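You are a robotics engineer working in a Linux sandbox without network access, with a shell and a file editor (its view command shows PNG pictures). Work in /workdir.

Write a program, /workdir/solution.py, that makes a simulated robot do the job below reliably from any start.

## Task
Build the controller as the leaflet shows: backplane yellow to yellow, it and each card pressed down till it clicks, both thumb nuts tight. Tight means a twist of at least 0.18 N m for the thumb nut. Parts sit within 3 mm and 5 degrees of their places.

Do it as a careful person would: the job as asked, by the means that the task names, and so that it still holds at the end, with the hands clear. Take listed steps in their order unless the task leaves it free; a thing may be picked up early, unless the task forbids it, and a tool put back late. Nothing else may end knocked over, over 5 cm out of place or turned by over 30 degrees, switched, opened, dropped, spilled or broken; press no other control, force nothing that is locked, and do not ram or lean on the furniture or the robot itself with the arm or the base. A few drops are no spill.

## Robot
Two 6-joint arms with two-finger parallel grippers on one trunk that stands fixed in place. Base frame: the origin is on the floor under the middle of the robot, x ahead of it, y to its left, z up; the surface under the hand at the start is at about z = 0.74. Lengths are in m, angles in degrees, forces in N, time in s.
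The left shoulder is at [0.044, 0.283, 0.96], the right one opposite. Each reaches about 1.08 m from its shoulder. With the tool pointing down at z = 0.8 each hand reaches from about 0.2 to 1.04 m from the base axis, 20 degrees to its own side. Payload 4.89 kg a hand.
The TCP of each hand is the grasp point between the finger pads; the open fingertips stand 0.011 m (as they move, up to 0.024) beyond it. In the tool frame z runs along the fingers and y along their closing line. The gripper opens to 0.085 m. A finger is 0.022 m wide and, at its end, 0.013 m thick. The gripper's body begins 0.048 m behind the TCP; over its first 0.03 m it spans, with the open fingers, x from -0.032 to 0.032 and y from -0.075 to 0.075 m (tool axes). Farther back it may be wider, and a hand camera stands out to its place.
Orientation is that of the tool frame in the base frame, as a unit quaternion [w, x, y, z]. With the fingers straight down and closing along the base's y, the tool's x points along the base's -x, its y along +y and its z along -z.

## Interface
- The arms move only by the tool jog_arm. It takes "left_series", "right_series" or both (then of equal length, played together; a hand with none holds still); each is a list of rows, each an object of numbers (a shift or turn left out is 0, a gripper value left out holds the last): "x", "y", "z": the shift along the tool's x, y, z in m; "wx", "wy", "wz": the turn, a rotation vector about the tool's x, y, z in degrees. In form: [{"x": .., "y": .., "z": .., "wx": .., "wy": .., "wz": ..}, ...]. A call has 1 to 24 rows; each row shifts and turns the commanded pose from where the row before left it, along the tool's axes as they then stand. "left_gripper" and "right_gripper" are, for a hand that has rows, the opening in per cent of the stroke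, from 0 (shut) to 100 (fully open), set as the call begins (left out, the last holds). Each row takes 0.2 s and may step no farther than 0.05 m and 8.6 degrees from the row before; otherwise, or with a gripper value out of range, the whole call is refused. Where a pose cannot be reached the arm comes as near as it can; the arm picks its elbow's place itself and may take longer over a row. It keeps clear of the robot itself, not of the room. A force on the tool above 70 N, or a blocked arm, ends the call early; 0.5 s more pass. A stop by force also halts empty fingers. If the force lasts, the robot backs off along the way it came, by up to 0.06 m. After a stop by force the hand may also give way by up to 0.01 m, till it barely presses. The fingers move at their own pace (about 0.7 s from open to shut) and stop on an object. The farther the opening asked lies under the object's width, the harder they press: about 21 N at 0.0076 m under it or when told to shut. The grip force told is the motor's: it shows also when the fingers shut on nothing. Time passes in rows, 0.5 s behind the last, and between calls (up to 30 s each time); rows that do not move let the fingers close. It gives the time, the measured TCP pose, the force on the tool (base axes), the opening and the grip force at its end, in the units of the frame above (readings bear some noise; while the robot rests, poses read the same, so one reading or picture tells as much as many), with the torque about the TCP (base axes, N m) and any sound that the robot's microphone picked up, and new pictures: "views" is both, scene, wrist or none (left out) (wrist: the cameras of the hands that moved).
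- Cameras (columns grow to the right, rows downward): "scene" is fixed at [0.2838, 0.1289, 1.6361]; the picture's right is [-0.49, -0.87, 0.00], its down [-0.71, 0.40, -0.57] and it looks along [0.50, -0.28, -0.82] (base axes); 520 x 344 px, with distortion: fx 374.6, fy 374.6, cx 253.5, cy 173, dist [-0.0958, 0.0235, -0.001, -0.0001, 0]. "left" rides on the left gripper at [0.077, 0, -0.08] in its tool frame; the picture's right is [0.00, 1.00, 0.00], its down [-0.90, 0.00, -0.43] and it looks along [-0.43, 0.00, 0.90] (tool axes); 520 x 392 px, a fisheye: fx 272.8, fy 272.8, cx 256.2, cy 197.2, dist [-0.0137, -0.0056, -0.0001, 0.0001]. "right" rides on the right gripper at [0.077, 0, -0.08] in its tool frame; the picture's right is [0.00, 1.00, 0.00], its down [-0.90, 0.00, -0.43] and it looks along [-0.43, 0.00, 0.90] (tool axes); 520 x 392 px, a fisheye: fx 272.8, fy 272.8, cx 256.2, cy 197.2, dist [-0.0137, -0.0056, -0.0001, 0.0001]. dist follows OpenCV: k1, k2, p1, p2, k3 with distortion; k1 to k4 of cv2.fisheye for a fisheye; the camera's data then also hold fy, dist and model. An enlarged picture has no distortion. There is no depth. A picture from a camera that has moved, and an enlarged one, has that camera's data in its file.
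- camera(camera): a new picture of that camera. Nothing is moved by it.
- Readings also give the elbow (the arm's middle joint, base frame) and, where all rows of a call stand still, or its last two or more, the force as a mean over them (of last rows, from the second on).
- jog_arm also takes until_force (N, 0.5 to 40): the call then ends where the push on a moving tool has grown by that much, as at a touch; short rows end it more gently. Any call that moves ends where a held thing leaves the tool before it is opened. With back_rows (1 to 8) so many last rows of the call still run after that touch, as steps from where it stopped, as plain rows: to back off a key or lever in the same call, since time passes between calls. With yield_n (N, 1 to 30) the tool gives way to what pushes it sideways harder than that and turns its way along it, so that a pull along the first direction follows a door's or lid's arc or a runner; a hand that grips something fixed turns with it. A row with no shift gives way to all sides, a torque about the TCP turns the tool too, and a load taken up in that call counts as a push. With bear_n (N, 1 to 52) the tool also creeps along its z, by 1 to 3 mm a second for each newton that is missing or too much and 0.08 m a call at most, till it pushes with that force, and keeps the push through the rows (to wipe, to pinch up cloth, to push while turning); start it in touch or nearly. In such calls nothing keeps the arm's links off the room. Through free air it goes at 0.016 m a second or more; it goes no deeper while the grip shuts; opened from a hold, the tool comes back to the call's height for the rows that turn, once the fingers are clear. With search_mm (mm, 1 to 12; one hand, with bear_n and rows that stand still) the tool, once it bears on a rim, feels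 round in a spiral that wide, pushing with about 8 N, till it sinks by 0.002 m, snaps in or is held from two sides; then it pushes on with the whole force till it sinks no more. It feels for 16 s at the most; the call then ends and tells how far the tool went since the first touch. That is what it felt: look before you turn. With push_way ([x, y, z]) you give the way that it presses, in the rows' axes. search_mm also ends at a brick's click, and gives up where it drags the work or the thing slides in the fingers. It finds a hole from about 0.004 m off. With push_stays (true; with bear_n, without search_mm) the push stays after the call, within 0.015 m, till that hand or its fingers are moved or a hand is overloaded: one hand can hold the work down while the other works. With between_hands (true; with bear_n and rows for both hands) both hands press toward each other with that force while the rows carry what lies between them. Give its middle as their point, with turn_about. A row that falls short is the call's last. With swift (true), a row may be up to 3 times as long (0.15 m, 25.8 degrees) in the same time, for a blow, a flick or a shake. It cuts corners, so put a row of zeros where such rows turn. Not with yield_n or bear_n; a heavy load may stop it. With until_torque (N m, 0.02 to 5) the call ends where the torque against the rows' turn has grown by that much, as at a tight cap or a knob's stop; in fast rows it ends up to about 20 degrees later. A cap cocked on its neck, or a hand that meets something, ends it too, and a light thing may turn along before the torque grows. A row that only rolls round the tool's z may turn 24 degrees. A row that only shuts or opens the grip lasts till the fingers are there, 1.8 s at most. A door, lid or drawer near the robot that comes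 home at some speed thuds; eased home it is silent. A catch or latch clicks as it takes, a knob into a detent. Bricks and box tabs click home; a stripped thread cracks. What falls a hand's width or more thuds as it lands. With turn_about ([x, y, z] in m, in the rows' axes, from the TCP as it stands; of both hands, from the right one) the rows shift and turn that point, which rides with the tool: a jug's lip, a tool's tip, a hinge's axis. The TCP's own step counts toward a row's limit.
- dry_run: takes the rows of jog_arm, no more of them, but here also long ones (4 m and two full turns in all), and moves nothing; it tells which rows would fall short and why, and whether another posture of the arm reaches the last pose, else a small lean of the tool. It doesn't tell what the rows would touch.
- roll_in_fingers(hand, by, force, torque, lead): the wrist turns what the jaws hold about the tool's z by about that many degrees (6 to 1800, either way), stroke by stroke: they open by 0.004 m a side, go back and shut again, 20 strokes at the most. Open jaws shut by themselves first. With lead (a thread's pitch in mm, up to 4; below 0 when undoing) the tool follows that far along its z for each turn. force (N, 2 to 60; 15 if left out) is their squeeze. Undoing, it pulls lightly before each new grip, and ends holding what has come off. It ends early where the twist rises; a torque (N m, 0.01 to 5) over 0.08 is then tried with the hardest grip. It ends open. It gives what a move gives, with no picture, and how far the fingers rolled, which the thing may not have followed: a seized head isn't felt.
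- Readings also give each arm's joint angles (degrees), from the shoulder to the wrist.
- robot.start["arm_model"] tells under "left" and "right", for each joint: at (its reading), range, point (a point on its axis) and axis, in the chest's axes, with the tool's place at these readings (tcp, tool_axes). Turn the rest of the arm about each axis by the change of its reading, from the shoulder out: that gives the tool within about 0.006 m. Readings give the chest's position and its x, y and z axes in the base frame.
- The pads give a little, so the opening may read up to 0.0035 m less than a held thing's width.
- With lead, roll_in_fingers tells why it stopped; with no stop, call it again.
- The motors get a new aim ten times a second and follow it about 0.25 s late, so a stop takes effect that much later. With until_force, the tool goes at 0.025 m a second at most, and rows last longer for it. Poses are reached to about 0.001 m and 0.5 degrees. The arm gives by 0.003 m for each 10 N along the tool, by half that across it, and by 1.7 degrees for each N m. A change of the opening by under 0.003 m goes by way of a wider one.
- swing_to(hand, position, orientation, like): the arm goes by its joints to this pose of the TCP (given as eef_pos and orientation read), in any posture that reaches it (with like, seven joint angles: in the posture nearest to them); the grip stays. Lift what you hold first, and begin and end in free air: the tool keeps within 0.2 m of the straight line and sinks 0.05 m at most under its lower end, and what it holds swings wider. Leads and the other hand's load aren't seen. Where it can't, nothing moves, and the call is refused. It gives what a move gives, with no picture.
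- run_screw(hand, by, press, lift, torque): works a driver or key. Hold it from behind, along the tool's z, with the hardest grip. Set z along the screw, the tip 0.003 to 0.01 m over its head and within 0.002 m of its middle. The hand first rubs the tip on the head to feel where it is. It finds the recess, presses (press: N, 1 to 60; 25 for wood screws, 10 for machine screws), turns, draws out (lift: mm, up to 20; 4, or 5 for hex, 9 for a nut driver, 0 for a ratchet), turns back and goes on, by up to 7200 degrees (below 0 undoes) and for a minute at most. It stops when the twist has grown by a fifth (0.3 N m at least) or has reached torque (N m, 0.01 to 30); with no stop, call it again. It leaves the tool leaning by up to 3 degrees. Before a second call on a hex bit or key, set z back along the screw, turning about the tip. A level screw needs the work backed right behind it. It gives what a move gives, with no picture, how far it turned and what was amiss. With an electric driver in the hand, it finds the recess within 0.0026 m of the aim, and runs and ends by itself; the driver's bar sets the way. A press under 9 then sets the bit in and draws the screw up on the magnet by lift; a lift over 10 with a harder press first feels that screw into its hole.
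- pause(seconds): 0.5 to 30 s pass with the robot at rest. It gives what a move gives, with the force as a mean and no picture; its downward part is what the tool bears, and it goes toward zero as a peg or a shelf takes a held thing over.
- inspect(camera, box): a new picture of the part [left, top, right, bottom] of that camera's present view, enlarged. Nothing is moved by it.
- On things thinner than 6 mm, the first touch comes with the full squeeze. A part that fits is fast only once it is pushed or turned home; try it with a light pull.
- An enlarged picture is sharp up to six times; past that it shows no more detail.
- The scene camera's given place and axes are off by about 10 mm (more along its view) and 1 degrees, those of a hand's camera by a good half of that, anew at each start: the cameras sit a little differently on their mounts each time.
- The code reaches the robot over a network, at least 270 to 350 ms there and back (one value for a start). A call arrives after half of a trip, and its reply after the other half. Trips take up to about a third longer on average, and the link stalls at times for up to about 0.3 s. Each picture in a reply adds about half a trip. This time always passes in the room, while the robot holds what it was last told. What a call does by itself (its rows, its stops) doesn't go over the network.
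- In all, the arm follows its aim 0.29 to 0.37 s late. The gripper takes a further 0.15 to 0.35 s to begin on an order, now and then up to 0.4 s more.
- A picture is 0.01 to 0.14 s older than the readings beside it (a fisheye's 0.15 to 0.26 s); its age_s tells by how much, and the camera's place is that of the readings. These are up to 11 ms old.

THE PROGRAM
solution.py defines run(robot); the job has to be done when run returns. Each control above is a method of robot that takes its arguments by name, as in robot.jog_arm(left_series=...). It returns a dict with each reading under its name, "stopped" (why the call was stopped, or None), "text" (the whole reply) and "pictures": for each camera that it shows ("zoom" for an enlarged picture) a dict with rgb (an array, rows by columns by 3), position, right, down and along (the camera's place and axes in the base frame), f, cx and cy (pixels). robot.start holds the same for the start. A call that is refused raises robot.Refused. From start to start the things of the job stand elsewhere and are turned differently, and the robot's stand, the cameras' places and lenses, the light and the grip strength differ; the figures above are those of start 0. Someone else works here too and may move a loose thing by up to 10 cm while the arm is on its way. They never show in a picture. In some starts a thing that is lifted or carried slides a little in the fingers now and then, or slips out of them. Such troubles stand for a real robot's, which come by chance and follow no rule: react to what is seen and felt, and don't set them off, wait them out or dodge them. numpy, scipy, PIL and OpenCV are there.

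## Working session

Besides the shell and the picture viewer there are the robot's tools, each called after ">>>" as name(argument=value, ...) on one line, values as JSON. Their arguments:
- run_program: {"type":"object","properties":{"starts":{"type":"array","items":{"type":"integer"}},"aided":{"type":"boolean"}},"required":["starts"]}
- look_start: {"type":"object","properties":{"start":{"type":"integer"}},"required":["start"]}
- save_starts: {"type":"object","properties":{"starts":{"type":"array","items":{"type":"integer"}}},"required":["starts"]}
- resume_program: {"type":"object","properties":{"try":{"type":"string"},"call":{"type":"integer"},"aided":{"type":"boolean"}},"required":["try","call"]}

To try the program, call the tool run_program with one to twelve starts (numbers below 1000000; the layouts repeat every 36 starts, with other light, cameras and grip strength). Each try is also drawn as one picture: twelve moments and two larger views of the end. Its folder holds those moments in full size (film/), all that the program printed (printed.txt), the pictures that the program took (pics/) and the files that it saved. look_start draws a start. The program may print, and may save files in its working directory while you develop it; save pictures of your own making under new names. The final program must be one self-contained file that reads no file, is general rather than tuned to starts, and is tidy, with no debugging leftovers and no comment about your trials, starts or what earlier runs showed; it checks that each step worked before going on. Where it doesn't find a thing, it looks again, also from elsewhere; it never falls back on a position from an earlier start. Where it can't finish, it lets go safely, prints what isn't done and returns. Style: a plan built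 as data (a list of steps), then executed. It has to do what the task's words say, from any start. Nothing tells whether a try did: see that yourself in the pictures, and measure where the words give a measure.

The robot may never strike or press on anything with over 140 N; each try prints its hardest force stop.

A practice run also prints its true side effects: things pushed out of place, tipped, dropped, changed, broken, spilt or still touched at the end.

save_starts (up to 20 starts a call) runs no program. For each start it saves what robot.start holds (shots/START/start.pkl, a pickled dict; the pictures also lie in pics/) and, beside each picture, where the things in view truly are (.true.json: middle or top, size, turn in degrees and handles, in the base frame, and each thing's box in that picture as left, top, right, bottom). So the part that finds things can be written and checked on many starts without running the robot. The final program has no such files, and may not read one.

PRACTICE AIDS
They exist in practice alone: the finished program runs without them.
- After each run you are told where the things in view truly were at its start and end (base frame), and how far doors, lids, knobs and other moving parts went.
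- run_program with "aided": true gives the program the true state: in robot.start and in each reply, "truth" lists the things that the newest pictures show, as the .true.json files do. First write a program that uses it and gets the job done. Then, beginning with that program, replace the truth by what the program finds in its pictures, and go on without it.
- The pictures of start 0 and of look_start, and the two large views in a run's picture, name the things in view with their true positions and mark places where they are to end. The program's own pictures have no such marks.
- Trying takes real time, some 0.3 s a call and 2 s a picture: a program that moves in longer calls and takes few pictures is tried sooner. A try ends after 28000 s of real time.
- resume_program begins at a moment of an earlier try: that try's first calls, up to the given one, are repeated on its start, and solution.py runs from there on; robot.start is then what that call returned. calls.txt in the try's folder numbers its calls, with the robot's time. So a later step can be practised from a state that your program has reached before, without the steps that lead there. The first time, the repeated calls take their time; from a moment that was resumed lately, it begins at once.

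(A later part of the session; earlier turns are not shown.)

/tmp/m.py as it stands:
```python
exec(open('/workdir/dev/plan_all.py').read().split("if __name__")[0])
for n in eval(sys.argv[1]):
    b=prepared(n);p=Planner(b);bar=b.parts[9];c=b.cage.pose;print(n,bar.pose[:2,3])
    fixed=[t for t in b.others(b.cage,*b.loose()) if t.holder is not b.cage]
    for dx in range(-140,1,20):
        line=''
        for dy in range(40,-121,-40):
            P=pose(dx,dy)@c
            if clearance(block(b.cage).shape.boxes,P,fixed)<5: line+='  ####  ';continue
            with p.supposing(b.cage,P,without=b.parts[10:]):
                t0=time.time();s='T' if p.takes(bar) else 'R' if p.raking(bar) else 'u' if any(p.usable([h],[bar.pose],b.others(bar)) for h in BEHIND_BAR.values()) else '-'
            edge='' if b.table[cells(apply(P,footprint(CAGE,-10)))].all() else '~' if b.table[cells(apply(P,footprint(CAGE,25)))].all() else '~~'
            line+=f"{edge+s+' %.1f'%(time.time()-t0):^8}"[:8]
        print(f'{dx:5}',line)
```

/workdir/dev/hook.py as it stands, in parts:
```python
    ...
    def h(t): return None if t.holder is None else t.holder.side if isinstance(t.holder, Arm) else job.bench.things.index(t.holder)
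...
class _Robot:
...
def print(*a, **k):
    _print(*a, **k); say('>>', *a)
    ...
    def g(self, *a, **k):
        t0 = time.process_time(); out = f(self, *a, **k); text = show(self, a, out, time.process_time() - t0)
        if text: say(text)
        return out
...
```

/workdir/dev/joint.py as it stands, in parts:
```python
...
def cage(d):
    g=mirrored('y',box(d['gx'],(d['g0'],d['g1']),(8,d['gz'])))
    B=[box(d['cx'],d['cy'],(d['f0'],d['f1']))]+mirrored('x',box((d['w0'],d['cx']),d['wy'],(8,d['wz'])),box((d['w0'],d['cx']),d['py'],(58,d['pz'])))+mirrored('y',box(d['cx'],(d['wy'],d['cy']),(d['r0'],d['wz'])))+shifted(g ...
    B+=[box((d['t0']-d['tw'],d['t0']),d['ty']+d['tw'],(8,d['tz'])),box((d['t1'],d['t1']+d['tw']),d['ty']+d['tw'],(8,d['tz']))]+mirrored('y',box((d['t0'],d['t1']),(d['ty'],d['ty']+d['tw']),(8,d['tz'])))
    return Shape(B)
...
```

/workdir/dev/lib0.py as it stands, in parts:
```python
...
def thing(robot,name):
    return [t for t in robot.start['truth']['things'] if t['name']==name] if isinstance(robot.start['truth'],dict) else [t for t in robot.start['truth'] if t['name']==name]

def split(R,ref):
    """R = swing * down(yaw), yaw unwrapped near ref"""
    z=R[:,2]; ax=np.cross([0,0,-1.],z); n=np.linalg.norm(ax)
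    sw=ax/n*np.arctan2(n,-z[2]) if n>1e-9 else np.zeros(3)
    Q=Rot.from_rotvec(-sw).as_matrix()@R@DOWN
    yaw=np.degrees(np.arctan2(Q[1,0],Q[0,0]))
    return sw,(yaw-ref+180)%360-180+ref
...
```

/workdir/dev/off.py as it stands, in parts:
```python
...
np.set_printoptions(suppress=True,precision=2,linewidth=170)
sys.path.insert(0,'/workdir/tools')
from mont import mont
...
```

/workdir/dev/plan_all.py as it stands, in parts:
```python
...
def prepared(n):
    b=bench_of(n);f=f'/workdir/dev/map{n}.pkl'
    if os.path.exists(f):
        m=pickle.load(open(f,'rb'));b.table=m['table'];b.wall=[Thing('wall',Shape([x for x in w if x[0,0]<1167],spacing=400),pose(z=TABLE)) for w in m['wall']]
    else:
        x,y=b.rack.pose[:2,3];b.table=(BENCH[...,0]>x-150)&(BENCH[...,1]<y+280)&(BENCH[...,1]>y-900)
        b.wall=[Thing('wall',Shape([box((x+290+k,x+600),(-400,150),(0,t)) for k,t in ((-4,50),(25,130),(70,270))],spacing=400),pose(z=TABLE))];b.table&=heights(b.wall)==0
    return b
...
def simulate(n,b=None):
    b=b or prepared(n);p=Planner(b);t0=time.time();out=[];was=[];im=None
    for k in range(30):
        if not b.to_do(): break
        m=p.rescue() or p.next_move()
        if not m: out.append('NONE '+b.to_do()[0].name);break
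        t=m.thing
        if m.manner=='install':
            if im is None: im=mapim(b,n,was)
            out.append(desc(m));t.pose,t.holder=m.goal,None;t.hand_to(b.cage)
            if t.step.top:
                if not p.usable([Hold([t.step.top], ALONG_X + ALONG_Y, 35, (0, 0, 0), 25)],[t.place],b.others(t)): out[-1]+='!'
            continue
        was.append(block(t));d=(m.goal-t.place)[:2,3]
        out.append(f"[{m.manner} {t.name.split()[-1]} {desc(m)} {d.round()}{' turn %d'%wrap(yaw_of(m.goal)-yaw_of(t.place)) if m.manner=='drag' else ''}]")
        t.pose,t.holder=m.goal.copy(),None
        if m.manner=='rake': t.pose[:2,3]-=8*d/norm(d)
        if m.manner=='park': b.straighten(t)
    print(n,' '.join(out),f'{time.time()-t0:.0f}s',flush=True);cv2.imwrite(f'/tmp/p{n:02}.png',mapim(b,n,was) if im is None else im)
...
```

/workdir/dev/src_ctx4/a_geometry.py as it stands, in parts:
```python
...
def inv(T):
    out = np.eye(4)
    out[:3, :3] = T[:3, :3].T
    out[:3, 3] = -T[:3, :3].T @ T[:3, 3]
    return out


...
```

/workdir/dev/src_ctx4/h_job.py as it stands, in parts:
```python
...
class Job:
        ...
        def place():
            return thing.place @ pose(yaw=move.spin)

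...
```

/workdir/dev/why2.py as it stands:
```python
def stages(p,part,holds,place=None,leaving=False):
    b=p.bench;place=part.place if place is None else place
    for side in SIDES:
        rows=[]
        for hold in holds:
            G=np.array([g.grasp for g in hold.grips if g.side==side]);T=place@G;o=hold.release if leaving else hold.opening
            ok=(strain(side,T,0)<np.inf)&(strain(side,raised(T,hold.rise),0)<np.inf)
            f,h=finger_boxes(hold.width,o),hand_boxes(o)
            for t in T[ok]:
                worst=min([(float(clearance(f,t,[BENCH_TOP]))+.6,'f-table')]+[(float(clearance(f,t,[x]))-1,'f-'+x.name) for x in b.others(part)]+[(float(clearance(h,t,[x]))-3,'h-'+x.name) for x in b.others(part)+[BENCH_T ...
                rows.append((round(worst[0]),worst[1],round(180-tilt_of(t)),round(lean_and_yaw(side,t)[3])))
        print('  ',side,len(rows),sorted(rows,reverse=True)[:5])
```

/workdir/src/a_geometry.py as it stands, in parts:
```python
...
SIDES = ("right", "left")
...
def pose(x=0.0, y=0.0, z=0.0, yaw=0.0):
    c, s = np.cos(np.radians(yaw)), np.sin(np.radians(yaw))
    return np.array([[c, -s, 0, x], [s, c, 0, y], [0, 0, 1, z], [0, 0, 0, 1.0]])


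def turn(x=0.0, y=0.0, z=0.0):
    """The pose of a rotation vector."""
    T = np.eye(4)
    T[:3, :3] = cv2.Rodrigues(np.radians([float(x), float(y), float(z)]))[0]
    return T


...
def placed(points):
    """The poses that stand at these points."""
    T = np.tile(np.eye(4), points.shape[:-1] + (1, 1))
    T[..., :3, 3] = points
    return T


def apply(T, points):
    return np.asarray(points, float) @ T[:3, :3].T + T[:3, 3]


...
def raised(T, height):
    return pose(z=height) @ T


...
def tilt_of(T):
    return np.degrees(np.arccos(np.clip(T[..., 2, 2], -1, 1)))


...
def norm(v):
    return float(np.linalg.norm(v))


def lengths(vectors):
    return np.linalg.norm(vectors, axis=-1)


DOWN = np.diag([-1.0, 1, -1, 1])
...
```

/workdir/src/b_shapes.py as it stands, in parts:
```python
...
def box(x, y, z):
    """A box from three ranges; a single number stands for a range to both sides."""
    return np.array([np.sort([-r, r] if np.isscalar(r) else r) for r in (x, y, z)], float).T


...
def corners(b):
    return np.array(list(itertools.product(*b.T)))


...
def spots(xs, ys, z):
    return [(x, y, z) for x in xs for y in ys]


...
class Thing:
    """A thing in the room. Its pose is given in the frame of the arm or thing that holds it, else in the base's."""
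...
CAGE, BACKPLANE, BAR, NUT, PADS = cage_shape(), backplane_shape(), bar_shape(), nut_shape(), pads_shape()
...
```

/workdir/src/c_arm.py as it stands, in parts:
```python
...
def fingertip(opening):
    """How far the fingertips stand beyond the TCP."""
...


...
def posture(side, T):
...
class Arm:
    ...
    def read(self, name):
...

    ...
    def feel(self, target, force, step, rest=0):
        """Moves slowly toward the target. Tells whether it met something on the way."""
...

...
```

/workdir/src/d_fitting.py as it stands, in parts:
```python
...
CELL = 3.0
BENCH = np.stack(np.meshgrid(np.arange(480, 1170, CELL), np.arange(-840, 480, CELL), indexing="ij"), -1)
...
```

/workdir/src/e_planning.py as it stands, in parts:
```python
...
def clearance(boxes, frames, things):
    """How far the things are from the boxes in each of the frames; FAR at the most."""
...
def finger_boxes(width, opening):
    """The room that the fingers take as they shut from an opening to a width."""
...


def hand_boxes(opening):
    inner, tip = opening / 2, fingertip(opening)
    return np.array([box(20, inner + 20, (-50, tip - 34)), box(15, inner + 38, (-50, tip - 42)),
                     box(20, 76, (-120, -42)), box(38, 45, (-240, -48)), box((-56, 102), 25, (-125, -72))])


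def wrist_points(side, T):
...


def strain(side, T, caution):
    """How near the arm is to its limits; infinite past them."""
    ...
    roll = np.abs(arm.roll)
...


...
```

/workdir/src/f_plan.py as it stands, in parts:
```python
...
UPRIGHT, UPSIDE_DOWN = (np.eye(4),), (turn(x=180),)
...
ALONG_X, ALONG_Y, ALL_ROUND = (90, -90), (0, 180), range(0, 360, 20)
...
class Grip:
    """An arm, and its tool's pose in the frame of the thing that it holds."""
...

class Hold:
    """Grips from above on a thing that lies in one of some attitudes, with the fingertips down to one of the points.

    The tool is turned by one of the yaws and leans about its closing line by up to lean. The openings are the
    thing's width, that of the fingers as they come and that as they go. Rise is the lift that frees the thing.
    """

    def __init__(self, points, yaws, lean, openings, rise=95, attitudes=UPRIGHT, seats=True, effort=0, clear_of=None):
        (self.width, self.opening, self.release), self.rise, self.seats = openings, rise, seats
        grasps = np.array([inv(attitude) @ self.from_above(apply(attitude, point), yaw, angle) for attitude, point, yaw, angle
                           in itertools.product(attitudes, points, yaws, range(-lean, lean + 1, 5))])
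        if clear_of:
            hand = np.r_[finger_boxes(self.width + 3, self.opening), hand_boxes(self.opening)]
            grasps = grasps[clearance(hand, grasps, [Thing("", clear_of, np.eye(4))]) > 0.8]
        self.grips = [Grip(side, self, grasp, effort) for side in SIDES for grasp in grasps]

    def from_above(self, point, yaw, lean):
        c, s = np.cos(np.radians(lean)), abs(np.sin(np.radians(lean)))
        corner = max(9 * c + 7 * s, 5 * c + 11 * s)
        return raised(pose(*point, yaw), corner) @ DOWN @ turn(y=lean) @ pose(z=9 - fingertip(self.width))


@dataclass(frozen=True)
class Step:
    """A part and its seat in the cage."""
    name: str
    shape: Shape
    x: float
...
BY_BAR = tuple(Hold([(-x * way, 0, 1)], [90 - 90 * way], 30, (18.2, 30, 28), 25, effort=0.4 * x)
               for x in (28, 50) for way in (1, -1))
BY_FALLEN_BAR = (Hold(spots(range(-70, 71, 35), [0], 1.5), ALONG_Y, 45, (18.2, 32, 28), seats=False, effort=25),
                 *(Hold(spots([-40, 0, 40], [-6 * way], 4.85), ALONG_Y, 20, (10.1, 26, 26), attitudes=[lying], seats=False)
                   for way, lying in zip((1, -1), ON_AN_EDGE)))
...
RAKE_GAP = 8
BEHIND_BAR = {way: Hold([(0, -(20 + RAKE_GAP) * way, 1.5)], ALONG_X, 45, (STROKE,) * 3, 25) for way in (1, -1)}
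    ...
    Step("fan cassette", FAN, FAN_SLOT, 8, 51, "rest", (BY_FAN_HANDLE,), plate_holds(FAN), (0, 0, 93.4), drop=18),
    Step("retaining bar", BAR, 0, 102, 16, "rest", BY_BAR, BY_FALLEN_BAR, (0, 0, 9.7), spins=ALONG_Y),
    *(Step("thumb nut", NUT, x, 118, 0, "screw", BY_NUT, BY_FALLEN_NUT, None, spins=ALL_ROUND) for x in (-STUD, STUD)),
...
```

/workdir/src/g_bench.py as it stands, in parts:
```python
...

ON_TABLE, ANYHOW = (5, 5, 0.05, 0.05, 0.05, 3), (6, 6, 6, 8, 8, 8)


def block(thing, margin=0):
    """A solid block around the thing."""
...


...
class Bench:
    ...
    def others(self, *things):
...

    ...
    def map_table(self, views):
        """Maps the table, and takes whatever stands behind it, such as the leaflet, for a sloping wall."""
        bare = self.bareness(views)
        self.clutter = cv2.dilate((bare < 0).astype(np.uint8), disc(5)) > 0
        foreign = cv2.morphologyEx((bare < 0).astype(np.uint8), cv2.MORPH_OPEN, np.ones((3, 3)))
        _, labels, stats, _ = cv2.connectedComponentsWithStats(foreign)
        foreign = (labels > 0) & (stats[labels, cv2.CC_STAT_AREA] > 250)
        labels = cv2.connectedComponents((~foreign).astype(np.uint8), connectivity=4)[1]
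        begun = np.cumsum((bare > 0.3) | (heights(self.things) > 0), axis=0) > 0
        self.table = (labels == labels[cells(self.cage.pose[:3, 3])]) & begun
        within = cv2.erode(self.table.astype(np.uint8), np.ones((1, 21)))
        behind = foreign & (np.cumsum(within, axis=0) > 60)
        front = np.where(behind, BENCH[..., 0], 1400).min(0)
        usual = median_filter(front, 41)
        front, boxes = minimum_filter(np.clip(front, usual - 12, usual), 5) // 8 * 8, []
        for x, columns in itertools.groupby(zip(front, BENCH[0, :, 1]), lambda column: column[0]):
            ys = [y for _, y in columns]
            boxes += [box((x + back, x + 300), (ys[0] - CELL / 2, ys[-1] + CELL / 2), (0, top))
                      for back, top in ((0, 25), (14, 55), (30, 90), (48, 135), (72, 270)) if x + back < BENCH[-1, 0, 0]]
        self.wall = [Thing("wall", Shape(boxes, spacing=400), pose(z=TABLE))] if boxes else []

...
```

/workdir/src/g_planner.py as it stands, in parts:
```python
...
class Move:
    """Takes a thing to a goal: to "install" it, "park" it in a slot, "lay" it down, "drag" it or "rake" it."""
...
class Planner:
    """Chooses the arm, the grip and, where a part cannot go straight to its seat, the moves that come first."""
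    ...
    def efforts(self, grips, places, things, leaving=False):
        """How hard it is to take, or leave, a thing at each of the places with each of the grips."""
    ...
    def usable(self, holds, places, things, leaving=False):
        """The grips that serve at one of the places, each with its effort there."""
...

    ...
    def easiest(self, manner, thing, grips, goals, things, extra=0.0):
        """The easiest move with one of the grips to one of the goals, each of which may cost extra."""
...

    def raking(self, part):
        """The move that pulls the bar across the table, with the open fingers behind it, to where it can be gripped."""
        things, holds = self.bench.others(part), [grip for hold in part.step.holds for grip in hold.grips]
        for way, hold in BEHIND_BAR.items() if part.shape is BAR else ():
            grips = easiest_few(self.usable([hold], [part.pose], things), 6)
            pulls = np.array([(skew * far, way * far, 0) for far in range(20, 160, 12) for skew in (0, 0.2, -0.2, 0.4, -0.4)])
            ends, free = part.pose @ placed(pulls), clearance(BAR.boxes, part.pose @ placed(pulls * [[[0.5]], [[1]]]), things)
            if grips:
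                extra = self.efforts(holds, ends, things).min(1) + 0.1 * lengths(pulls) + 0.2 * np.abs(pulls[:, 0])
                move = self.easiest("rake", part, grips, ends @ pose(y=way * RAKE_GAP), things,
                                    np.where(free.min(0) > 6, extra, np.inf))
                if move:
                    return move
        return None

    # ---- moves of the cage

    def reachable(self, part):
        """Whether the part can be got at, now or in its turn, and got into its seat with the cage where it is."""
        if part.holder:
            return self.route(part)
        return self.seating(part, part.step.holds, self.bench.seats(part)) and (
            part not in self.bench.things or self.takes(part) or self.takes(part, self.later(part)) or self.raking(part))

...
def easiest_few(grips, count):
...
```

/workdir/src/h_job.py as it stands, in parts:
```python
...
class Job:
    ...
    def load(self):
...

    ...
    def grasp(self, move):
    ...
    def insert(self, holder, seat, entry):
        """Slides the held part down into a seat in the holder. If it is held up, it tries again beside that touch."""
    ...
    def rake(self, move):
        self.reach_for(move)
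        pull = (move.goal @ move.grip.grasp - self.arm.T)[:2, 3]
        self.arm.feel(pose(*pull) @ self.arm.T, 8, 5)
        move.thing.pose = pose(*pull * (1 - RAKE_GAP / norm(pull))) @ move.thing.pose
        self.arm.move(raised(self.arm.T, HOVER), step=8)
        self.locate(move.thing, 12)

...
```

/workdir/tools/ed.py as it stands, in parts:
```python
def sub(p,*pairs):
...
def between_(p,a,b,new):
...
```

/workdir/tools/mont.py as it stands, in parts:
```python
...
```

```bash
cd /workdir; cp -r src dev/src_ctx7; export OMP_NUM_THREADS=1; python3 - <<'E'
import sys;sys.path.insert(0,'/workdir/tools')
from ed import *
between_('src/f_plan.py','class Hold:','@dataclass(frozen=True)\nclass Step','''class Hold:
    """Grips from above on a thing that lies in one of some attitudes, with the fingertips down to one of the points.

    The tool is turned by one of the yaws, leans about its closing line by up to lean and across it by one of the cants.
    The openings are the thing's width, that of the fingers as they come and that as they go.
    Rise is the lift that frees the thing.
    """

    def __init__(self, points, yaws, lean, openings, rise=95, attitudes=UPRIGHT, cants=(0,), seats=True, effort=0,
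                 clear_of=None):
        (self.width, self.opening, self.release), self.rise, self.seats = openings, rise, seats
        tools = [self.standing(pose(yaw=yaw) @ DOWN @ turn(x=cant) @ turn(y=angle))
                 for yaw, cant, angle in itertools.product(yaws, cants, range(-lean, lean + 1, 5))]
        grasps = np.array([inv(attitude) @ pose(*apply(attitude, point)) @ tool
                           for attitude, point, tool in itertools.product(attitudes, points, tools)])
        if clear_of:
            hand = np.r_[finger_boxes(self.width + 3, self.opening), hand_boxes(self.opening)]
            grasps = grasps[clearance(hand, grasps, [Thing("", clear_of, np.eye(4))]) > 0.8]
        self.grips = [Grip(side, self, grasp, effort) for side in SIDES for grasp in grasps]

    def standing(self, rotation):
        """The tool so turned, with its pads over the origin and its fingertips down to it."""
        T = rotation @ pose(z=9 - fingertip(self.width))
        return raised(T, -min(apply(T, corners(b))[:, 2].min() for b in finger_boxes(self.width, self.opening)))


''')
sub('src/f_plan.py',('''               for x in (28, 50) for way in (1, -1))
''','''               for x in (28, 50) for way in (1, -1))
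BY_FAR_BAR = Hold(spots([-50, 0, 50], [0], 0.8), ALONG_Y, 30, (18.2, 27, 27), 25, cants=(9, -9), seats=False, effort=30)
'''),('"rest", BY_BAR, BY_FALLEN_BAR','"rest", (*BY_BAR, BY_FAR_BAR), BY_FALLEN_BAR'))
E
cat tools/ed.py; grep -n "class Step" -B3 src/f_plan.py; python3 /tmp/m.py "[10,14,20,30]" > /tmp/a.txt & python3 /tmp/m.py "[13,34,35]"; wait; cat /tmp/a.txt
```

```text
def sub(p,*pairs):
    p='/workdir/'+p;s=open(p).read()
    for a,b in pairs:
        assert a in s,(p,a)
        s=s.replace(a,b)
    open(p,'w').write(s)
def between_(p,a,b,new):
    p='/workdir/'+p;s=open(p).read();i=s.index(a);j=s.index(b,i) if b else len(s)
    open(p,'w').write(s[:i]+new+s[j:])
43-
44-
45-@dataclass(frozen=True)
46:class Step:
13 [960. -74.]
 -140 ~~u 0.3 ~~u 0.3 ~~u 0.3 ~~u 0.3 ~~u 0.3 
 -120 ~~u 0.3 ~~u 0.3 ~~u 0.3 ~~u 0.3 ~~u 0.3 
 -100 ~~u 0.3 ~~u 0.3 ~~u 0.3 ~~u 0.3 ~~u 0.3 
  -80   ####   ~u 0.3  ~u 0.3  ~u 0.3  ~u 0.3 
  -60   ####   ~u 0.3  ~u 0.3  ~u 0.3  ~u 0.3 
  -40   ####   u 0.3   u 0.2   u 0.3    ####  
  -20   ####   u 0.3   u 0.3    ####    ####  
    0   ####   u 0.2   u 0.3    ####    ####  
34 [1015. -224.]
 -140 ~~T 0.1 ~~T 0.1 ~~T 0.1 ~~T 0.1 ~~T 0.1 
 -120  ~T 0.1  ~T 0.1  ~T 0.1  ~T 0.1  ~T 0.1 
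 -100  ~T 0.1  ~T 0.1  ~T 0.1  ~T 0.1  ~T 0.1 
  -80  T 0.1   T 0.1   T 0.1   T 0.1   T 0.1  
  -60  T 0.1   T 0.1   T 0.1   T 0.1   T 0.1  
  -40  T 0.1   T 0.1   T 0.1   T 0.1   T 0.1  
  -20  T 0.1   T 0.1   T 0.1   T 0.1    ####  
    0  u 0.2   u 0.2   - 0.2    ####    ####  
35 [ 996. -199.]
 -140 ~~T 0.1 ~~T 0.1 ~~T 0.1 ~~T 0.1 ~~T 0.1 
 -120 ~~T 0.1 ~~T 0.1 ~~T 0.1 ~~T 0.1 ~~T 0.1 
 -100 ~~T 0.1 ~~T 0.1 ~~T 0.1 ~~T 0.1 ~~T 0.1 
  -80 ~~T 0.1 ~~T 0.1 ~~T 0.1 ~~T 0.1 ~~T 0.1 
  -60 ~~T 0.1 ~~T 0.1 ~~T 0.1 ~~T 0.1 ~~T 0.1 
  -40  ~T 0.1  ~T 0.1  ~T 0.1  ~T 0.1  ~T 0.1 
  -20  ~T 0.1  ~T 0.1  ~- 0.2  ~T 0.1   ####  
    0  T 0.1   T 0.1   - 0.2   T 0.1    ####  
10 [1028. -199.]
 -140 ~~R 1.6 ~~R 1.6 ~~R 1.6 ~~R 1.6 ~~R 1.5 
 -120   ####  ~~R 1.5 ~~R 1.5 ~~R 1.3 ~~R 1.4 
 -100   ####   ~R 1.5  ~R 1.4  ~R 1.4  ~R 1.4 
  -80   ####   u 1.3   u 1.1   u 1.6   u 1.1  
  -60   ####   u 1.0   u 1.1   u 1.2   u 1.0  
  -40   ####   u 0.2   u 0.3   u 0.3   u 0.3  
  -20   ####   u 0.2   u 0.2   u 0.2   u 0.2  
    0   ####   - 0.1   - 0.2   - 0.2    ####  
14 [1010. -252.]
 -140 ~~R 1.8 ~~R 1.6 ~~R 1.6 ~~R 1.9 ~~R 1.8 
 -120 ~~R 1.8 ~~R 1.6 ~~R 1.6 ~~R 1.9 ~~R 1.6 
 -100  ~R 1.5  ~R 1.6  ~R 1.9  ~R 1.9  ~R 2.0 
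  -80  ~R 1.7  ~R 1.5  ~R 1.5  ~R 1.6   ####  
  -60  R 1.4   R 1.2   R 1.5   R 1.5    ####  
  -40  R 1.2   R 1.2   R 1.4    ####    ####  
  -20  R 0.8   R 0.9   R 0.9    ####    ####  
    0  u 0.8   u 0.8   u 1.0    ####    ####  
20 [1005.  -98.]
 -140 ~~R 1.4 ~~R 1.3 ~~R 1.3 ~~R 1.6 ~~R 1.3 
 -120 ~~R 1.3 ~~R 1.4 ~~R 1.3 ~~R 1.3 ~~R 1.3 
 -100   ####   ~u 1.1  ~R 1.2  ~u 1.2  ~u 1.2 
  -80   ####   ~u 1.0  ~u 1.0  ~u 1.0  ~u 1.1 
  -60   ####   u 0.2   u 0.8   u 0.2   u 0.2  
  -40   ####   - 0.2   - 0.2   - 0.2   u 0.2  
  -20   ####   - 0.2   - 0.2   - 0.2   - 0.2  
    0   ####   - 0.2   - 0.2   - 0.2   - 0.2  
30 [1051. -219.]
 -140   ####   ~u 0.3  ~u 0.3  ~u 0.3  ~u 1.1 
 -120   ####   ~u 0.2  ~u 0.2  ~u 0.2  ~u 0.2 
 -100   ####   u 0.2   u 0.3   u 0.4   u 0.3  
  -80   ####   u 0.3   u 0.3   u 0.3   u 0.2  
  -60   ####   - 0.2   - 0.2   - 0.2   - 0.2  
  -40   ####   - 0.1   - 0.2   - 0.1    ####  
  -20   ####   - 0.2   - 0.2   - 0.1    ####  
    0   ####   - 0.1   - 0.2   - 0.2    ####  
```

```bash
cd /workdir; export OMP_NUM_THREADS=1; cat > /tmp/m2.py <<'E'
exec(open('/workdir/dev/plan_all.py').read().split("if __name__")[0])
exec(open('/workdir/dev/why2.py').read())
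b=prepared(13);p=Planner(b);bar=b.parts[9]
stages(p,bar,[BY_FAR_BAR]);stages(p,bar,BY_BAR)
print(b.wall[0].shape.boxes[(b.wall[0].shape.boxes[:,1,2]<30)][:, :, :2].reshape(-1,4))
E
python3 /tmp/m2.py; python3 - <<'E'
import cv2,numpy as np
ims=[]
for n in (0,5,13):
    a=cv2.imread(f'/workdir/shots/{n}/pics/000_scene.png');ims.append(a)
cv2.imwrite('/workdir/v/a.png',np.hstack(ims))
E
ls runs/029_start22/film
```

```text
   right 32 [(-5, 'h-wall', 10, 90), (-5, 'h-wall', 10, 90), (-5, 'h-wall', 10, -90), (-5, 'h-wall', 10, -90), (-5, 'h-wall', 9, 90)]
   left 0 []
   right 3 [(-15, 'h-wall', 30, 90), (-15, 'h-wall', 25, 90), (-19, 'h-wall', 30, 90)]
   left 0 []
[]
00_0s.png
01_65s.png
02_109s.png
03_163s.png
04_236s.png
05_334s.png
06_414s.png
07_594s.png
08_814s.png
09_1016s.png
10_1246s.png
11_1436s.png
```

```bash
cd /workdir; python3 - <<'E'
import cv2,numpy as np,glob
fs=sorted(glob.glob('runs/029_start22/film/*.png'))
print(cv2.imread(fs[3]).shape)
ims=[cv2.imread(f) for f in (fs[3],fs[4],fs[5],fs[8])]
cv2.imwrite('v/a.png',np.vstack([np.hstack(ims[:2]),np.hstack(ims[2:])]))
import pickle
w=pickle.load(open('dev/map13.pkl','rb'))['wall'][0];print(w[w[:,1,2]<60][:,:,:].reshape(-1,6))
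E
```

```text
(400, 640, 3)
[[1396. -840.    0. 1700. -810.   50.]
 [1396. -810.    0. 1700. -780.   50.]
 [1396. -780.    0. 1700. -750.   50.]
 [1396. -750.    0. 1700. -720.   50.]
 [1396. -720.    0. 1700. -690.   50.]
 [1396. -690.    0. 1700. -660.   50.]
 [1396. -660.    0. 1700. -630.   50.]
 [1396. -630.    0. 1700. -600.   50.]
 [1396. -600.    0. 1700. -570.   50.]
 [1396. -570.    0. 1700. -540.   50.]
 [1396. -540.    0. 1700. -510.   50.]
 [1396. -510.    0. 1700. -480.   50.]
 [1396. -480.    0. 1700. -450.   50.]
 [1396. -450.    0. 1700. -420.   50.]
 [1396. -420.    0. 1700. -390.   50.]
 [1396. -390.    0. 1700. -360.   50.]
 [1022. -360.    0. 1326. -330.   50.]
 [1007. -330.    0. 1311. -300.   50.]
 [1004. -300.    0. 1308. -270.   50.]
 [1004. -270.    0. 1308. -240.   50.]
 [1001. -240.    0. 1305. -210.   50.]
 [1001. -210.    0. 1305. -180.   50.]
 [ 998. -180.    0. 1302. -150.   50.]
 [ 995. -150.    0. 1299. -120.   50.]
 [ 995. -120.    0. 1299.  -90.   50.]
 [ 992.  -90.    0. 1296.  -60.   50.]
 [ 989.  -60.    0. 1293.  -30.   50.]
 [ 989.  -30.    0. 1293.    0.   50.]
 [ 986.    0.    0. 1290.   30.   50.]
 [ 983.   30.    0. 1287.   60.   50.]
 [ 983.   60.    0. 1287.   90.   50.]
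 [ 986.   90.    0. 1290.  120.   50.]
 [1396.  120.    0. 1700.  150.   50.]
 [1396.  150.    0. 1700.  180.   50.]
 [1396.  180.    0. 1700.  210.   50.]
 [1088.  210.    0. 1392.  240.   50.]
 [1085.  240.    0. 1389.  270.   50.]
 [1079.  270.    0. 1383.  300.   50.]
 [1076.  300.    0. 1380.  330.   50.]
 [1070.  330.    0. 1374.  360.   50.]
 [1070.  360.    0. 1374.  390.   50.]
 [1091.  390.    0. 1395.  420.   50.]
 [1396.  420.    0. 1700.  450.   50.]
 [1396.  450.    0. 1700.  480.   50.]]
```

View /workdir/v/a.png

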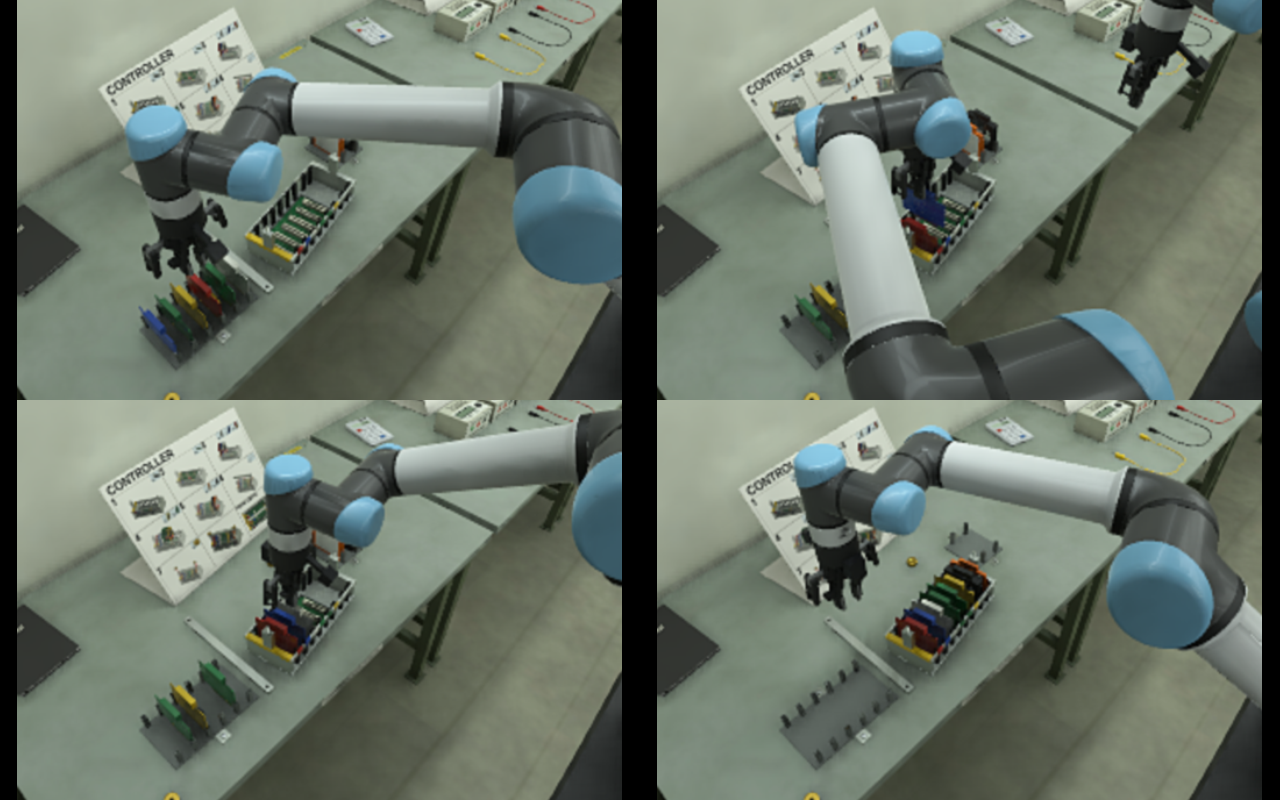

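```bash
cd /workdir; export OMP_NUM_THREADS=1; python3 - <<'E'
exec(open('/workdir/dev/off.py').read())
for n in range(34):
    f=f'/workdir/dev/map{n}.pkl';m=pickle.load(open(f,'rb'))
    if not m['wall']: continue
    w=m['wall'][0]
    if (w[:,1,2]==50).any():
        boxes=[]
        for bx in w[w[:,1,2]==50]:
            x=(bx[0,0]+4-3)//8*8
            boxes+=[box((x+back,x+300),bx[:,1],(0,top)) for back,top in ((0,25),(14,55),(30,90),(48,135),(72,270)) if x+back<1167]
        m['wall']=[np.array(boxes)];pickle.dump(m,open(f,'wb'));print(n,end=' ')
E
python3 /tmp/m2.py | head -4
```

```text
0 1 2 3 4 5 6 7 8 9 10 11 12 13 14 16 18 20 21 23 28 30    right 32 [(-7, 'h-wall', 10, 90), (-7, 'h-wall', 10, 90), (-7, 'h-wall', 10, -90), (-7, 'h-wall', 10, -90), (-7, 'h-wall', 9, 90)]
   left 0 []
   right 3 [(-17, 'h-wall', 30, 90), (-17, 'h-wall', 30, 90), (-17, 'h-wall', 25, 90)]
   left 0 []
```

```bash
cd /workdir; export OMP_NUM_THREADS=1; python3 - <<'E'
import sys;sys.path.insert(0,'/workdir/tools')
from ed import *
sub('src/e_planning.py',("box(20, 76, (-120, -42)), box(38","box(20, 64 + opening / 7, (-120, -42)), box(38"))
sub('src/g_bench.py',('''            boxes += [box((x + back, x + 300), (ys[0] - CELL / 2, ys[-1] + CELL / 2), (0, top))
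                      for back, top in ((0, 25), (14, 55), (30, 90), (48, 135), (72, 270)) if x + back < BENCH[-1, 0, 0]]''','''            boxes += [box((x + back, x + 300), (ys[0] - CELL / 2, ys[-1] + CELL / 2), (0, WALL_SLOPE * further))
                      for back, further in zip(WALL_STEPS, WALL_STEPS[1:]) if x + back < BENCH[-1, 0, 0]]'''),
('''ON_TABLE, ANYHOW = (5, 5, 0.05, 0.05, 0.05, 3), (6, 6, 6, 8, 8, 8)
''','''ON_TABLE, ANYHOW = (5, 5, 0.05, 0.05, 0.05, 3), (6, 6, 6, 8, 8, 8)
WALL_SLOPE, WALL_STEPS = 1.87, (0, 12, 24, 38, 52, 72, 145)
'''))
exec(open('/workdir/dev/off.py').read())
for n in range(34):
    f=f'/workdir/dev/map{n}.pkl';m=pickle.load(open(f,'rb'))
    if not m['wall']: continue
    w=m['wall'][0];boxes=[]
    for bx in w[w[:,1,2]==25]:
        x=bx[0,0]
        boxes+=[box((x+back,x+300),bx[:,1],(0,WALL_SLOPE*f_)) for back,f_ in zip(WALL_STEPS,WALL_STEPS[1:]) if x+back<1167]
    m['wall']=[np.array(boxes)] if boxes else [];pickle.dump(m,open(f,'wb'))
E
python3 /tmp/m2.py | head -4
```

```text
   right 32 [(1, 'h-wall', 10, 90), (1, 'h-wall', 10, -90), (1, 'f-table', 10, 90), (1, 'f-table', 10, -90), (1, 'f-table', 9, 90)]
   left 0 []
   right 3 [(-15, 'h-wall', 30, 90), (-15, 'h-wall', 30, 90), (-15, 'h-wall', 25, 90)]
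   left 0 []
```

```bash
cd /workdir; export OMP_NUM_THREADS=1; python3 - <<'E'
import sys;sys.path.insert(0,'/workdir/tools')
from ed import *
between_('src/g_planner.py','    def raking(self','    # ---- moves of the cage','''    def raking(self, part):
        """The move that pulls the bar across the table, with the open fingers behind it, to where it can be gripped.

        The hand may right itself on the way; the goal tells where the bar would be if it went along with the hand.
        """
        things, onward = self.bench.others(part), [grip for hold in BY_BAR for grip in hold.grips]
        for way, hold in BEHIND_BAR.items() if part.shape is BAR else ():
            for grip in easiest_few(self.usable([hold], [part.pose], things), 1):
                pulls = np.array([(skew * far, way * far, 0) for far in range(20, 160, 12) for skew in (0, 0.2, -0.2, 0.4, -0.4)])
                pulls = pulls[clearance(BAR.boxes, part.pose @ placed(pulls * [[[0.5]], [[1]]]), things).min(0) > 6]
                extra = self.efforts(onward, part.pose @ placed(pulls), things).min(1) + 0.1 * lengths(pulls * (3, 1, 0))
                alike = [end for end in hold.grips if end.side == grip.side and end.grasp[:3, 1] @ grip.grasp[:3, 1] > 0]
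                move = self.easiest("rake", part, alike, part.pose @ placed(pulls + (0, way * RAKE_GAP, 0)), things, extra)
                if move:
                    return Move("rake", part, grip, move.goal @ move.grip.grasp @ inv(grip.grasp))
        return None

''')
sub('src/h_job.py',('''        pull = (move.goal @ move.grip.grasp - self.arm.T)[:2, 3]
        self.arm.feel(pose(*pull) @ self.arm.T, 8, 5)
''','''        pull = (move.goal @ move.grip.grasp - self.arm.T)[:2, 3]
        self.arm.feel(move.goal @ move.grip.grasp, 8, 5)
'''))
sub('src/f_plan.py',('cants=(9, -9)','cants=(8, -8, 11, -11)'),('spots([-50, 0, 50], [0], 0.8), ALONG_Y, 30, (18.2, 27, 27)','spots([-50, 0, 50], [0], 0.8), ALONG_Y, 20, (18.2, 26, 26)'))
sub('dev/plan_all.py',("if m.manner=='rake': t.pose[:2,3]-=8*d/norm(d)","if m.manner=='rake': t.pose=pose(*pl*(1-8/norm(pl)))@old"),("        was.append(block(t));","        old=t.place.copy();pl=((m.goal-old)@m.grip.grasp)[:2,3];was.append(block(t));"),("d=(m.goal-t.place)[:2,3]","d=pl if m.manner=='rake' else (m.goal-t.place)[:2,3]"))
E
python3 /tmp/m.py "[10,14,20,30]" > /tmp/a.txt & python3 /tmp/m.py "[13,34,35]"; wait; cat /tmp/a.txt
```

```text
13 [960. -74.]
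 -140 ~~T 0.1 ~~T 0.1 ~~T 0.1 ~~T 0.1 ~~T 0.1 
 -120 ~~T 0.1 ~~T 0.1 ~~T 0.1 ~~T 0.1 ~~T 0.1 
 -100 ~~T 0.1 ~~T 0.1 ~~T 0.1 ~~T 0.1 ~~T 0.1 
  -80   ####   ~T 0.1  ~T 0.1  ~T 0.1  ~T 0.1 
  -60   ####   ~T 0.1  ~T 0.1  ~T 0.1  ~T 0.1 
  -40   ####   T 0.1   T 0.1   T 0.1    ####  
  -20   ####   T 0.1   T 0.1    ####    ####  
    0   ####   T 0.1   T 0.1    ####    ####  
34 [1015. -224.]
 -140 ~~T 0.1 ~~T 0.1 ~~T 0.1 ~~T 0.1 ~~T 0.1 
 -120  ~T 0.1  ~T 0.1  ~T 0.1  ~T 0.1  ~T 0.1 
 -100  ~T 0.1  ~T 0.1  ~T 0.1  ~T 0.1  ~T 0.1 
  -80  T 0.1   T 0.1   T 0.1   T 0.1   T 0.1  
  -60  T 0.1   T 0.1   T 0.1   T 0.1   T 0.1  
  -40  T 0.1   T 0.1   T 0.1   T 0.1   T 0.1  
  -20  T 0.1   T 0.1   T 0.1   T 0.1    ####  
    0  T 0.1   T 0.1   - 0.1    ####    ####  
35 [ 996. -199.]
 -140 ~~T 0.1 ~~T 0.1 ~~T 0.1 ~~T 0.1 ~~T 0.1 
 -120 ~~T 0.1 ~~T 0.1 ~~T 0.1 ~~T 0.1 ~~T 0.1 
 -100 ~~T 0.1 ~~T 0.1 ~~T 0.1 ~~T 0.1 ~~T 0.1 
  -80 ~~T 0.1 ~~T 0.1 ~~T 0.1 ~~T 0.1 ~~T 0.1 
  -60 ~~T 0.1 ~~T 0.1 ~~T 0.1 ~~T 0.1 ~~T 0.1 
  -40  ~T 0.1  ~T 0.1  ~T 0.1  ~T 0.1  ~T 0.1 
  -20  ~T 0.1  ~T 0.1  ~T 0.1  ~T 0.1   ####  
    0  T 0.1   T 0.1   - 0.2   T 0.1    ####  
10 [1028. -199.]
 -140 ~~u 0.3 ~~u 0.3 ~~u 0.3 ~~u 0.3 ~~u 0.3 
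 -120   ####  ~~u 0.3 ~~u 0.3 ~~u 0.3 ~~u 0.3 
 -100   ####   ~u 0.3  ~u 0.3  ~u 0.3  ~u 0.3 
  -80   ####   u 0.3   u 0.3   u 0.3   u 0.3  
  -60   ####   u 0.3   u 0.3   u 0.3   u 0.3  
  -40   ####   u 0.2   u 0.2   u 0.2   u 0.2  
  -20   ####   u 0.2   u 0.2   u 0.2   u 0.2  
    0   ####   - 0.1   - 0.1   - 0.2    ####  
14 [1010. -252.]
 -140 ~~T 0.1 ~~T 0.1 ~~T 0.1 ~~T 0.1 ~~T 0.1 
 -120 ~~T 0.1 ~~T 0.1 ~~T 0.1 ~~T 0.1 ~~T 0.1 
 -100  ~T 0.1  ~T 0.1  ~T 0.1  ~T 0.1  ~T 0.1 
  -80  ~T 0.1  ~T 0.1  ~T 0.1  ~T 0.1   ####  
  -60  T 0.1   T 0.1   T 0.1   T 0.1    ####  
  -40  T 0.1   T 0.1   T 0.1    ####    ####  
  -20  T 0.1   T 0.1   T 0.1    ####    ####  
    0  T 0.1   T 0.1   T 0.1    ####    ####  
20 [1005.  -98.]
 -140 ~~R 0.3 ~~R 0.4 ~~R 0.4 ~~R 0.3 ~~R 0.3 
 -120 ~~R 0.3 ~~R 0.3 ~~R 0.3 ~~R 0.3 ~~R 0.3 
 -100   ####   ~R 0.3  ~R 0.3  ~R 0.3  ~R 0.3 
  -80   ####   ~R 0.3  ~R 0.3  ~R 0.3  ~R 0.3 
  -60   ####   u 0.2   R 0.3   u 0.2   u 0.2  
  -40   ####   - 0.1   - 0.1   - 0.1   u 0.2  
  -20   ####   - 0.1   - 0.1   - 0.1   - 0.1  
    0   ####   - 0.1   - 0.1   - 0.1   - 0.1  
30 [1051. -219.]
 -140   ####   ~u 0.2  ~u 0.3  ~u 0.2  ~R 0.4 
 -120   ####   ~u 0.2  ~u 0.2  ~u 0.2  ~u 0.2 
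 -100   ####   u 0.2   u 0.2   u 0.2   u 0.2  
  -80   ####   u 0.2   u 0.2   u 0.2   u 0.2  
  -60   ####   - 0.2   - 0.2   - 0.2   - 0.2  
  -40   ####   - 0.2   - 0.2   - 0.2    ####  
  -20   ####   - 0.2   - 0.2   - 0.2    ####  
    0   ####   - 0.2   - 0.2   - 0.2    ####  
```

```bash
cd /workdir; export OMP_NUM_THREADS=1; cat > /tmp/m2.py <<'E'
exec(open('/workdir/dev/plan_all.py').read().split("if __name__")[0])
exec(open('/workdir/dev/why2.py').read())
for n,dx in ((10,-80),(30,-100)):
    b=prepared(n);p=Planner(b);bar=b.parts[9];b.cage.pose=pose(dx,0)@b.cage.pose;things=b.others(bar)
    way=1 if bar.pose[0,1]<0 else -1;h=BEHIND_BAR[way];onward=[g for h_ in BY_BAR for g in h_.grips]
    print([(g.side,round(g.effort),round(180-tilt_of(bar.pose@g.grasp))) for g in p.usable([h],[bar.pose],things)])
    for far in range(60,160,12):
        T=bar.pose@pose(y=way*far)
        print(far,T[:2,3].round(),round(float(clearance(BAR.boxes,T,things))),p.efforts(onward,[T],things).min().round(),p.efforts(h.grips,[T@pose(y=8*way)],things,True).min().round())
        if far==108: stages(p,bar,BY_BAR,T);stages(p,bar,[h],T)
E
python3 /tmp/m2.py
```

```text
[('right', 22, 35), ('right', 23, 30), ('right', 29, 30), ('right', 28, 35)]
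60 [ 972. -221.] -4 inf 10.0
72 [ 961. -226.] -4 22.0 8.0
84 [ 950. -230.] -5 19.0 7.0
96 [ 939. -235.] -5 16.0 5.0
108 [ 928. -239.] -5 13.0 4.0
   right 47 [(2, 'f-table', 30, 112), (2, 'f-table', 30, 112), (2, 'f-table', 30, -68), (2, 'f-table', 30, -68), (2, 'f-table', 25, 112)]
   left 0 []
   right 20 [(2, 'f-table', 20, 22), (2, 'f-table', 20, -158), (2, 'f-table', 15, 22), (2, 'f-table', 15, -158), (2, 'f-table', 10, 22)]
   left 0 []
120 [ 917. -244.] -5 12.0 3.0
132 [ 906. -248.] -5 12.0 1.0
144 [ 894. -253.] -5 12.0 0.0
156 [ 883. -257.] -5 16.0 0.0
[]
60 [ 991. -226.] 30 inf 13.0
72 [ 980. -228.] 30 inf 10.0
84 [ 968. -229.] 30 inf 9.0
96 [ 956. -231.] 30 21.0 8.0
108 [ 944. -232.] 30 18.0 5.0
   right 45 [(2, 'f-table', 30, 97), (2, 'f-table', 30, 97), (2, 'f-table', 30, 97), (2, 'f-table', 30, 97), (2, 'f-table', 30, -83)]
   left 0 []
   right 9 [(2, 'f-table', 10, 7), (2, 'f-table', 5, 7), (-3, 'h-cage', 15, 7), (-13, 'h-cage', 20, 7), (-23, 'h-cage', 25, 7)]
   left 0 []
120 [ 932. -234.] 30 15.0 5.0
132 [ 920. -235.] 30 12.0 3.0
144 [ 908. -237.] 19 12.0 2.0
156 [ 896. -238.] 8 14.0 0.0
```

```bash
cd /workdir; export OMP_NUM_THREADS=1; cat > /tmp/m2.py <<'E'
exec(open('/workdir/dev/plan_all.py').read().split("if __name__")[0])
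exec(open('/workdir/dev/why2.py').read())
for n,dx,dy in ((30,-100,0),(30,-100,-80),(30,-120,-40)):
    b=prepared(n);p=Planner(b);bar=b.parts[9];b.cage.pose=pose(dx,dy)@b.cage.pose;things=b.others(bar)
    way=1 if bar.pose[0,1]<0 else -1;h=BEHIND_BAR[way]
    stages(p,bar,[h])
    for g in h.grips:
        T=bar.pose@g.grasp
        if g.side=='right' and strain('right',T,0)<np.inf: print(round(180-tilt_of(T)),posture('right',T).spare.round(),posture('right',T).roll.round(),posture('right',raised(T,25)).spare.round(),wrist_points('right',T).round().tolist())
E
python3 /tmp/m2.py; grep -n "rake" -A3 runs/029_start*/log.txt | cut -c1-190 | head -40
```

```text
   right 3 [(-10, 'j-cage', 35, 7), (-20, 'j-cage', 40, 7), (-21, 'j-cage', 45, 7)]
   left 0 []
45 24.0 3.0 27.0 [[908.0, -237.0, 925.0], [837.0, -241.0, 854.0], [841.0, -308.0, 854.0], [845.0, -374.0, 854.0], [772.0, -379.0, 884.0]]
40 16.0 3.0 19.0 [[923.0, -235.0, 940.0], [847.0, -239.0, 875.0], [851.0, -306.0, 875.0], [855.0, -373.0, 875.0], [780.0, -377.0, 900.0]]
35 7.0 3.0 8.0 [[940.0, -233.0, 953.0], [858.0, -238.0, 895.0], [862.0, -304.0, 895.0], [866.0, -371.0, 895.0], [790.0, -376.0, 912.0]]
   right 3 [(-10, 'j-cage', 35, 7), (-22, 'j-cage', 40, 7), (-37, 'j-cage', 45, 7)]
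   left 0 []
45 24.0 3.0 27.0 [[908.0, -237.0, 925.0], [837.0, -241.0, 854.0], [841.0, -308.0, 854.0], [845.0, -374.0, 854.0], [772.0, -379.0, 884.0]]
40 16.0 3.0 19.0 [[923.0, -235.0, 940.0], [847.0, -239.0, 875.0], [851.0, -306.0, 875.0], [855.0, -373.0, 875.0], [780.0, -377.0, 900.0]]
35 7.0 3.0 8.0 [[940.0, -233.0, 953.0], [858.0, -238.0, 895.0], [862.0, -304.0, 895.0], [866.0, -371.0, 895.0], [790.0, -376.0, 912.0]]
   right 3 [(-10, 'j-cage', 35, 7), (-22, 'j-cage', 40, 7), (-38, 'j-cage', 45, 7)]
   left 0 []
45 24.0 3.0 27.0 [[908.0, -237.0, 925.0], [837.0, -241.0, 854.0], [841.0, -308.0, 854.0], [845.0, -374.0, 854.0], [772.0, -379.0, 884.0]]
40 16.0 3.0 19.0 [[923.0, -235.0, 940.0], [847.0, -239.0, 875.0], [851.0, -306.0, 875.0], [855.0, -373.0, 875.0], [780.0, -377.0, 900.0]]
35 7.0 3.0 8.0 [[940.0, -233.0, 953.0], [858.0, -238.0, 895.0], [862.0, -304.0, 895.0], [866.0, -371.0, 895.0], [790.0, -376.0, 912.0]]
runs/029_start25/log.txt:8:[14 27s v5] == rake retaining bar right lean 10 w 85 from [ 952. -186.  740.] yaw 103 tilt 0 to [ 902. -197.  740.] yaw 103 tilt 0 (2s)
runs/029_start25/log.txt-9-[17 61s v6]   fit retaining bar  [-1.6 -2.5  0.  -0.   0.  -0. ] sup 0.94 col 1.00 err [ 0.3 -0.5 -0.1] yaw 0.1 tilt 0
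runs/029_start25/log.txt-10-[21 72s v7]   fit retaining bar  [ 0.   0.3  0.  -0.   0.   0.1] sup 0.84 col 0.87 err [ 0.1 -0.6 -0.1] yaw 0.3 tilt 0
runs/029_start25/log.txt-11-[26 83s v8]   fit retaining bar  [-0.5  0.8  0.  -0.   0.  -0.3] sup 0.83 col 0.99 err [-0.8  0.6 -0.1] yaw -0.1 tilt 0
--
runs/029_start31/log.txt:15:[30 95s v7] == rake retaining bar right lean 10 w 85 from [ 963. -210.  740.] yaw -82 tilt 0 to [ 923. -215.  740.] yaw -82 tilt 0 (2s)
runs/029_start31/log.txt-16-[33 104s v8]   fit retaining bar  [ 0.9 -0.1  0.   0.   0.   0.1] sup 0.97 col 1.00 err [-1.3 -1.5 -0.1] yaw 0.3 tilt 0
runs/029_start31/log.txt-17-[37 115s v9]   fit retaining bar  [-0.   1.7  0.   0.   0.  -0. ] sup 0.83 col 0.93 err [ 0.4 -1.3 -0.1] yaw 0.3 tilt 0
runs/029_start31/log.txt-18-[40 124s v9]   touch -0.0 short F [-1.2 -1.7  3.3]
--
runs/029_start32/log.txt:21:[43 134s v10] == rake retaining bar right lean 15 w 85 from [ 962. -182.  740.] yaw 97 tilt 0 to [ 934. -186.  740.] yaw 97 tilt 0 (2s)
runs/029_start32/log.txt-22-[46 143s v11]   fit retaining bar  [ 1.4 -0.9 -0.   0.  -0.  -0.1] sup 0.98 col 1.00 err [ 0.4 -0.5 -0.2] yaw 0.3 tilt 0
runs/029_start32/log.txt-23-[50 154s v12]   fit retaining bar  [ 0.  -0.3  0.  -0.  -0.  -0. ] sup 0.86 col 0.97 err [ 0.6 -0.5 -0.1] yaw 0.2 tilt 0
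runs/029_start32/log.txt-24-[55 164s v13]   fit retaining bar  [ 0.   2.1 -0.   0.  -0.   0.2] sup 0.84 col 1.00 err [-1.2 -0.4 -0.2] yaw 0.4 tilt 0
```

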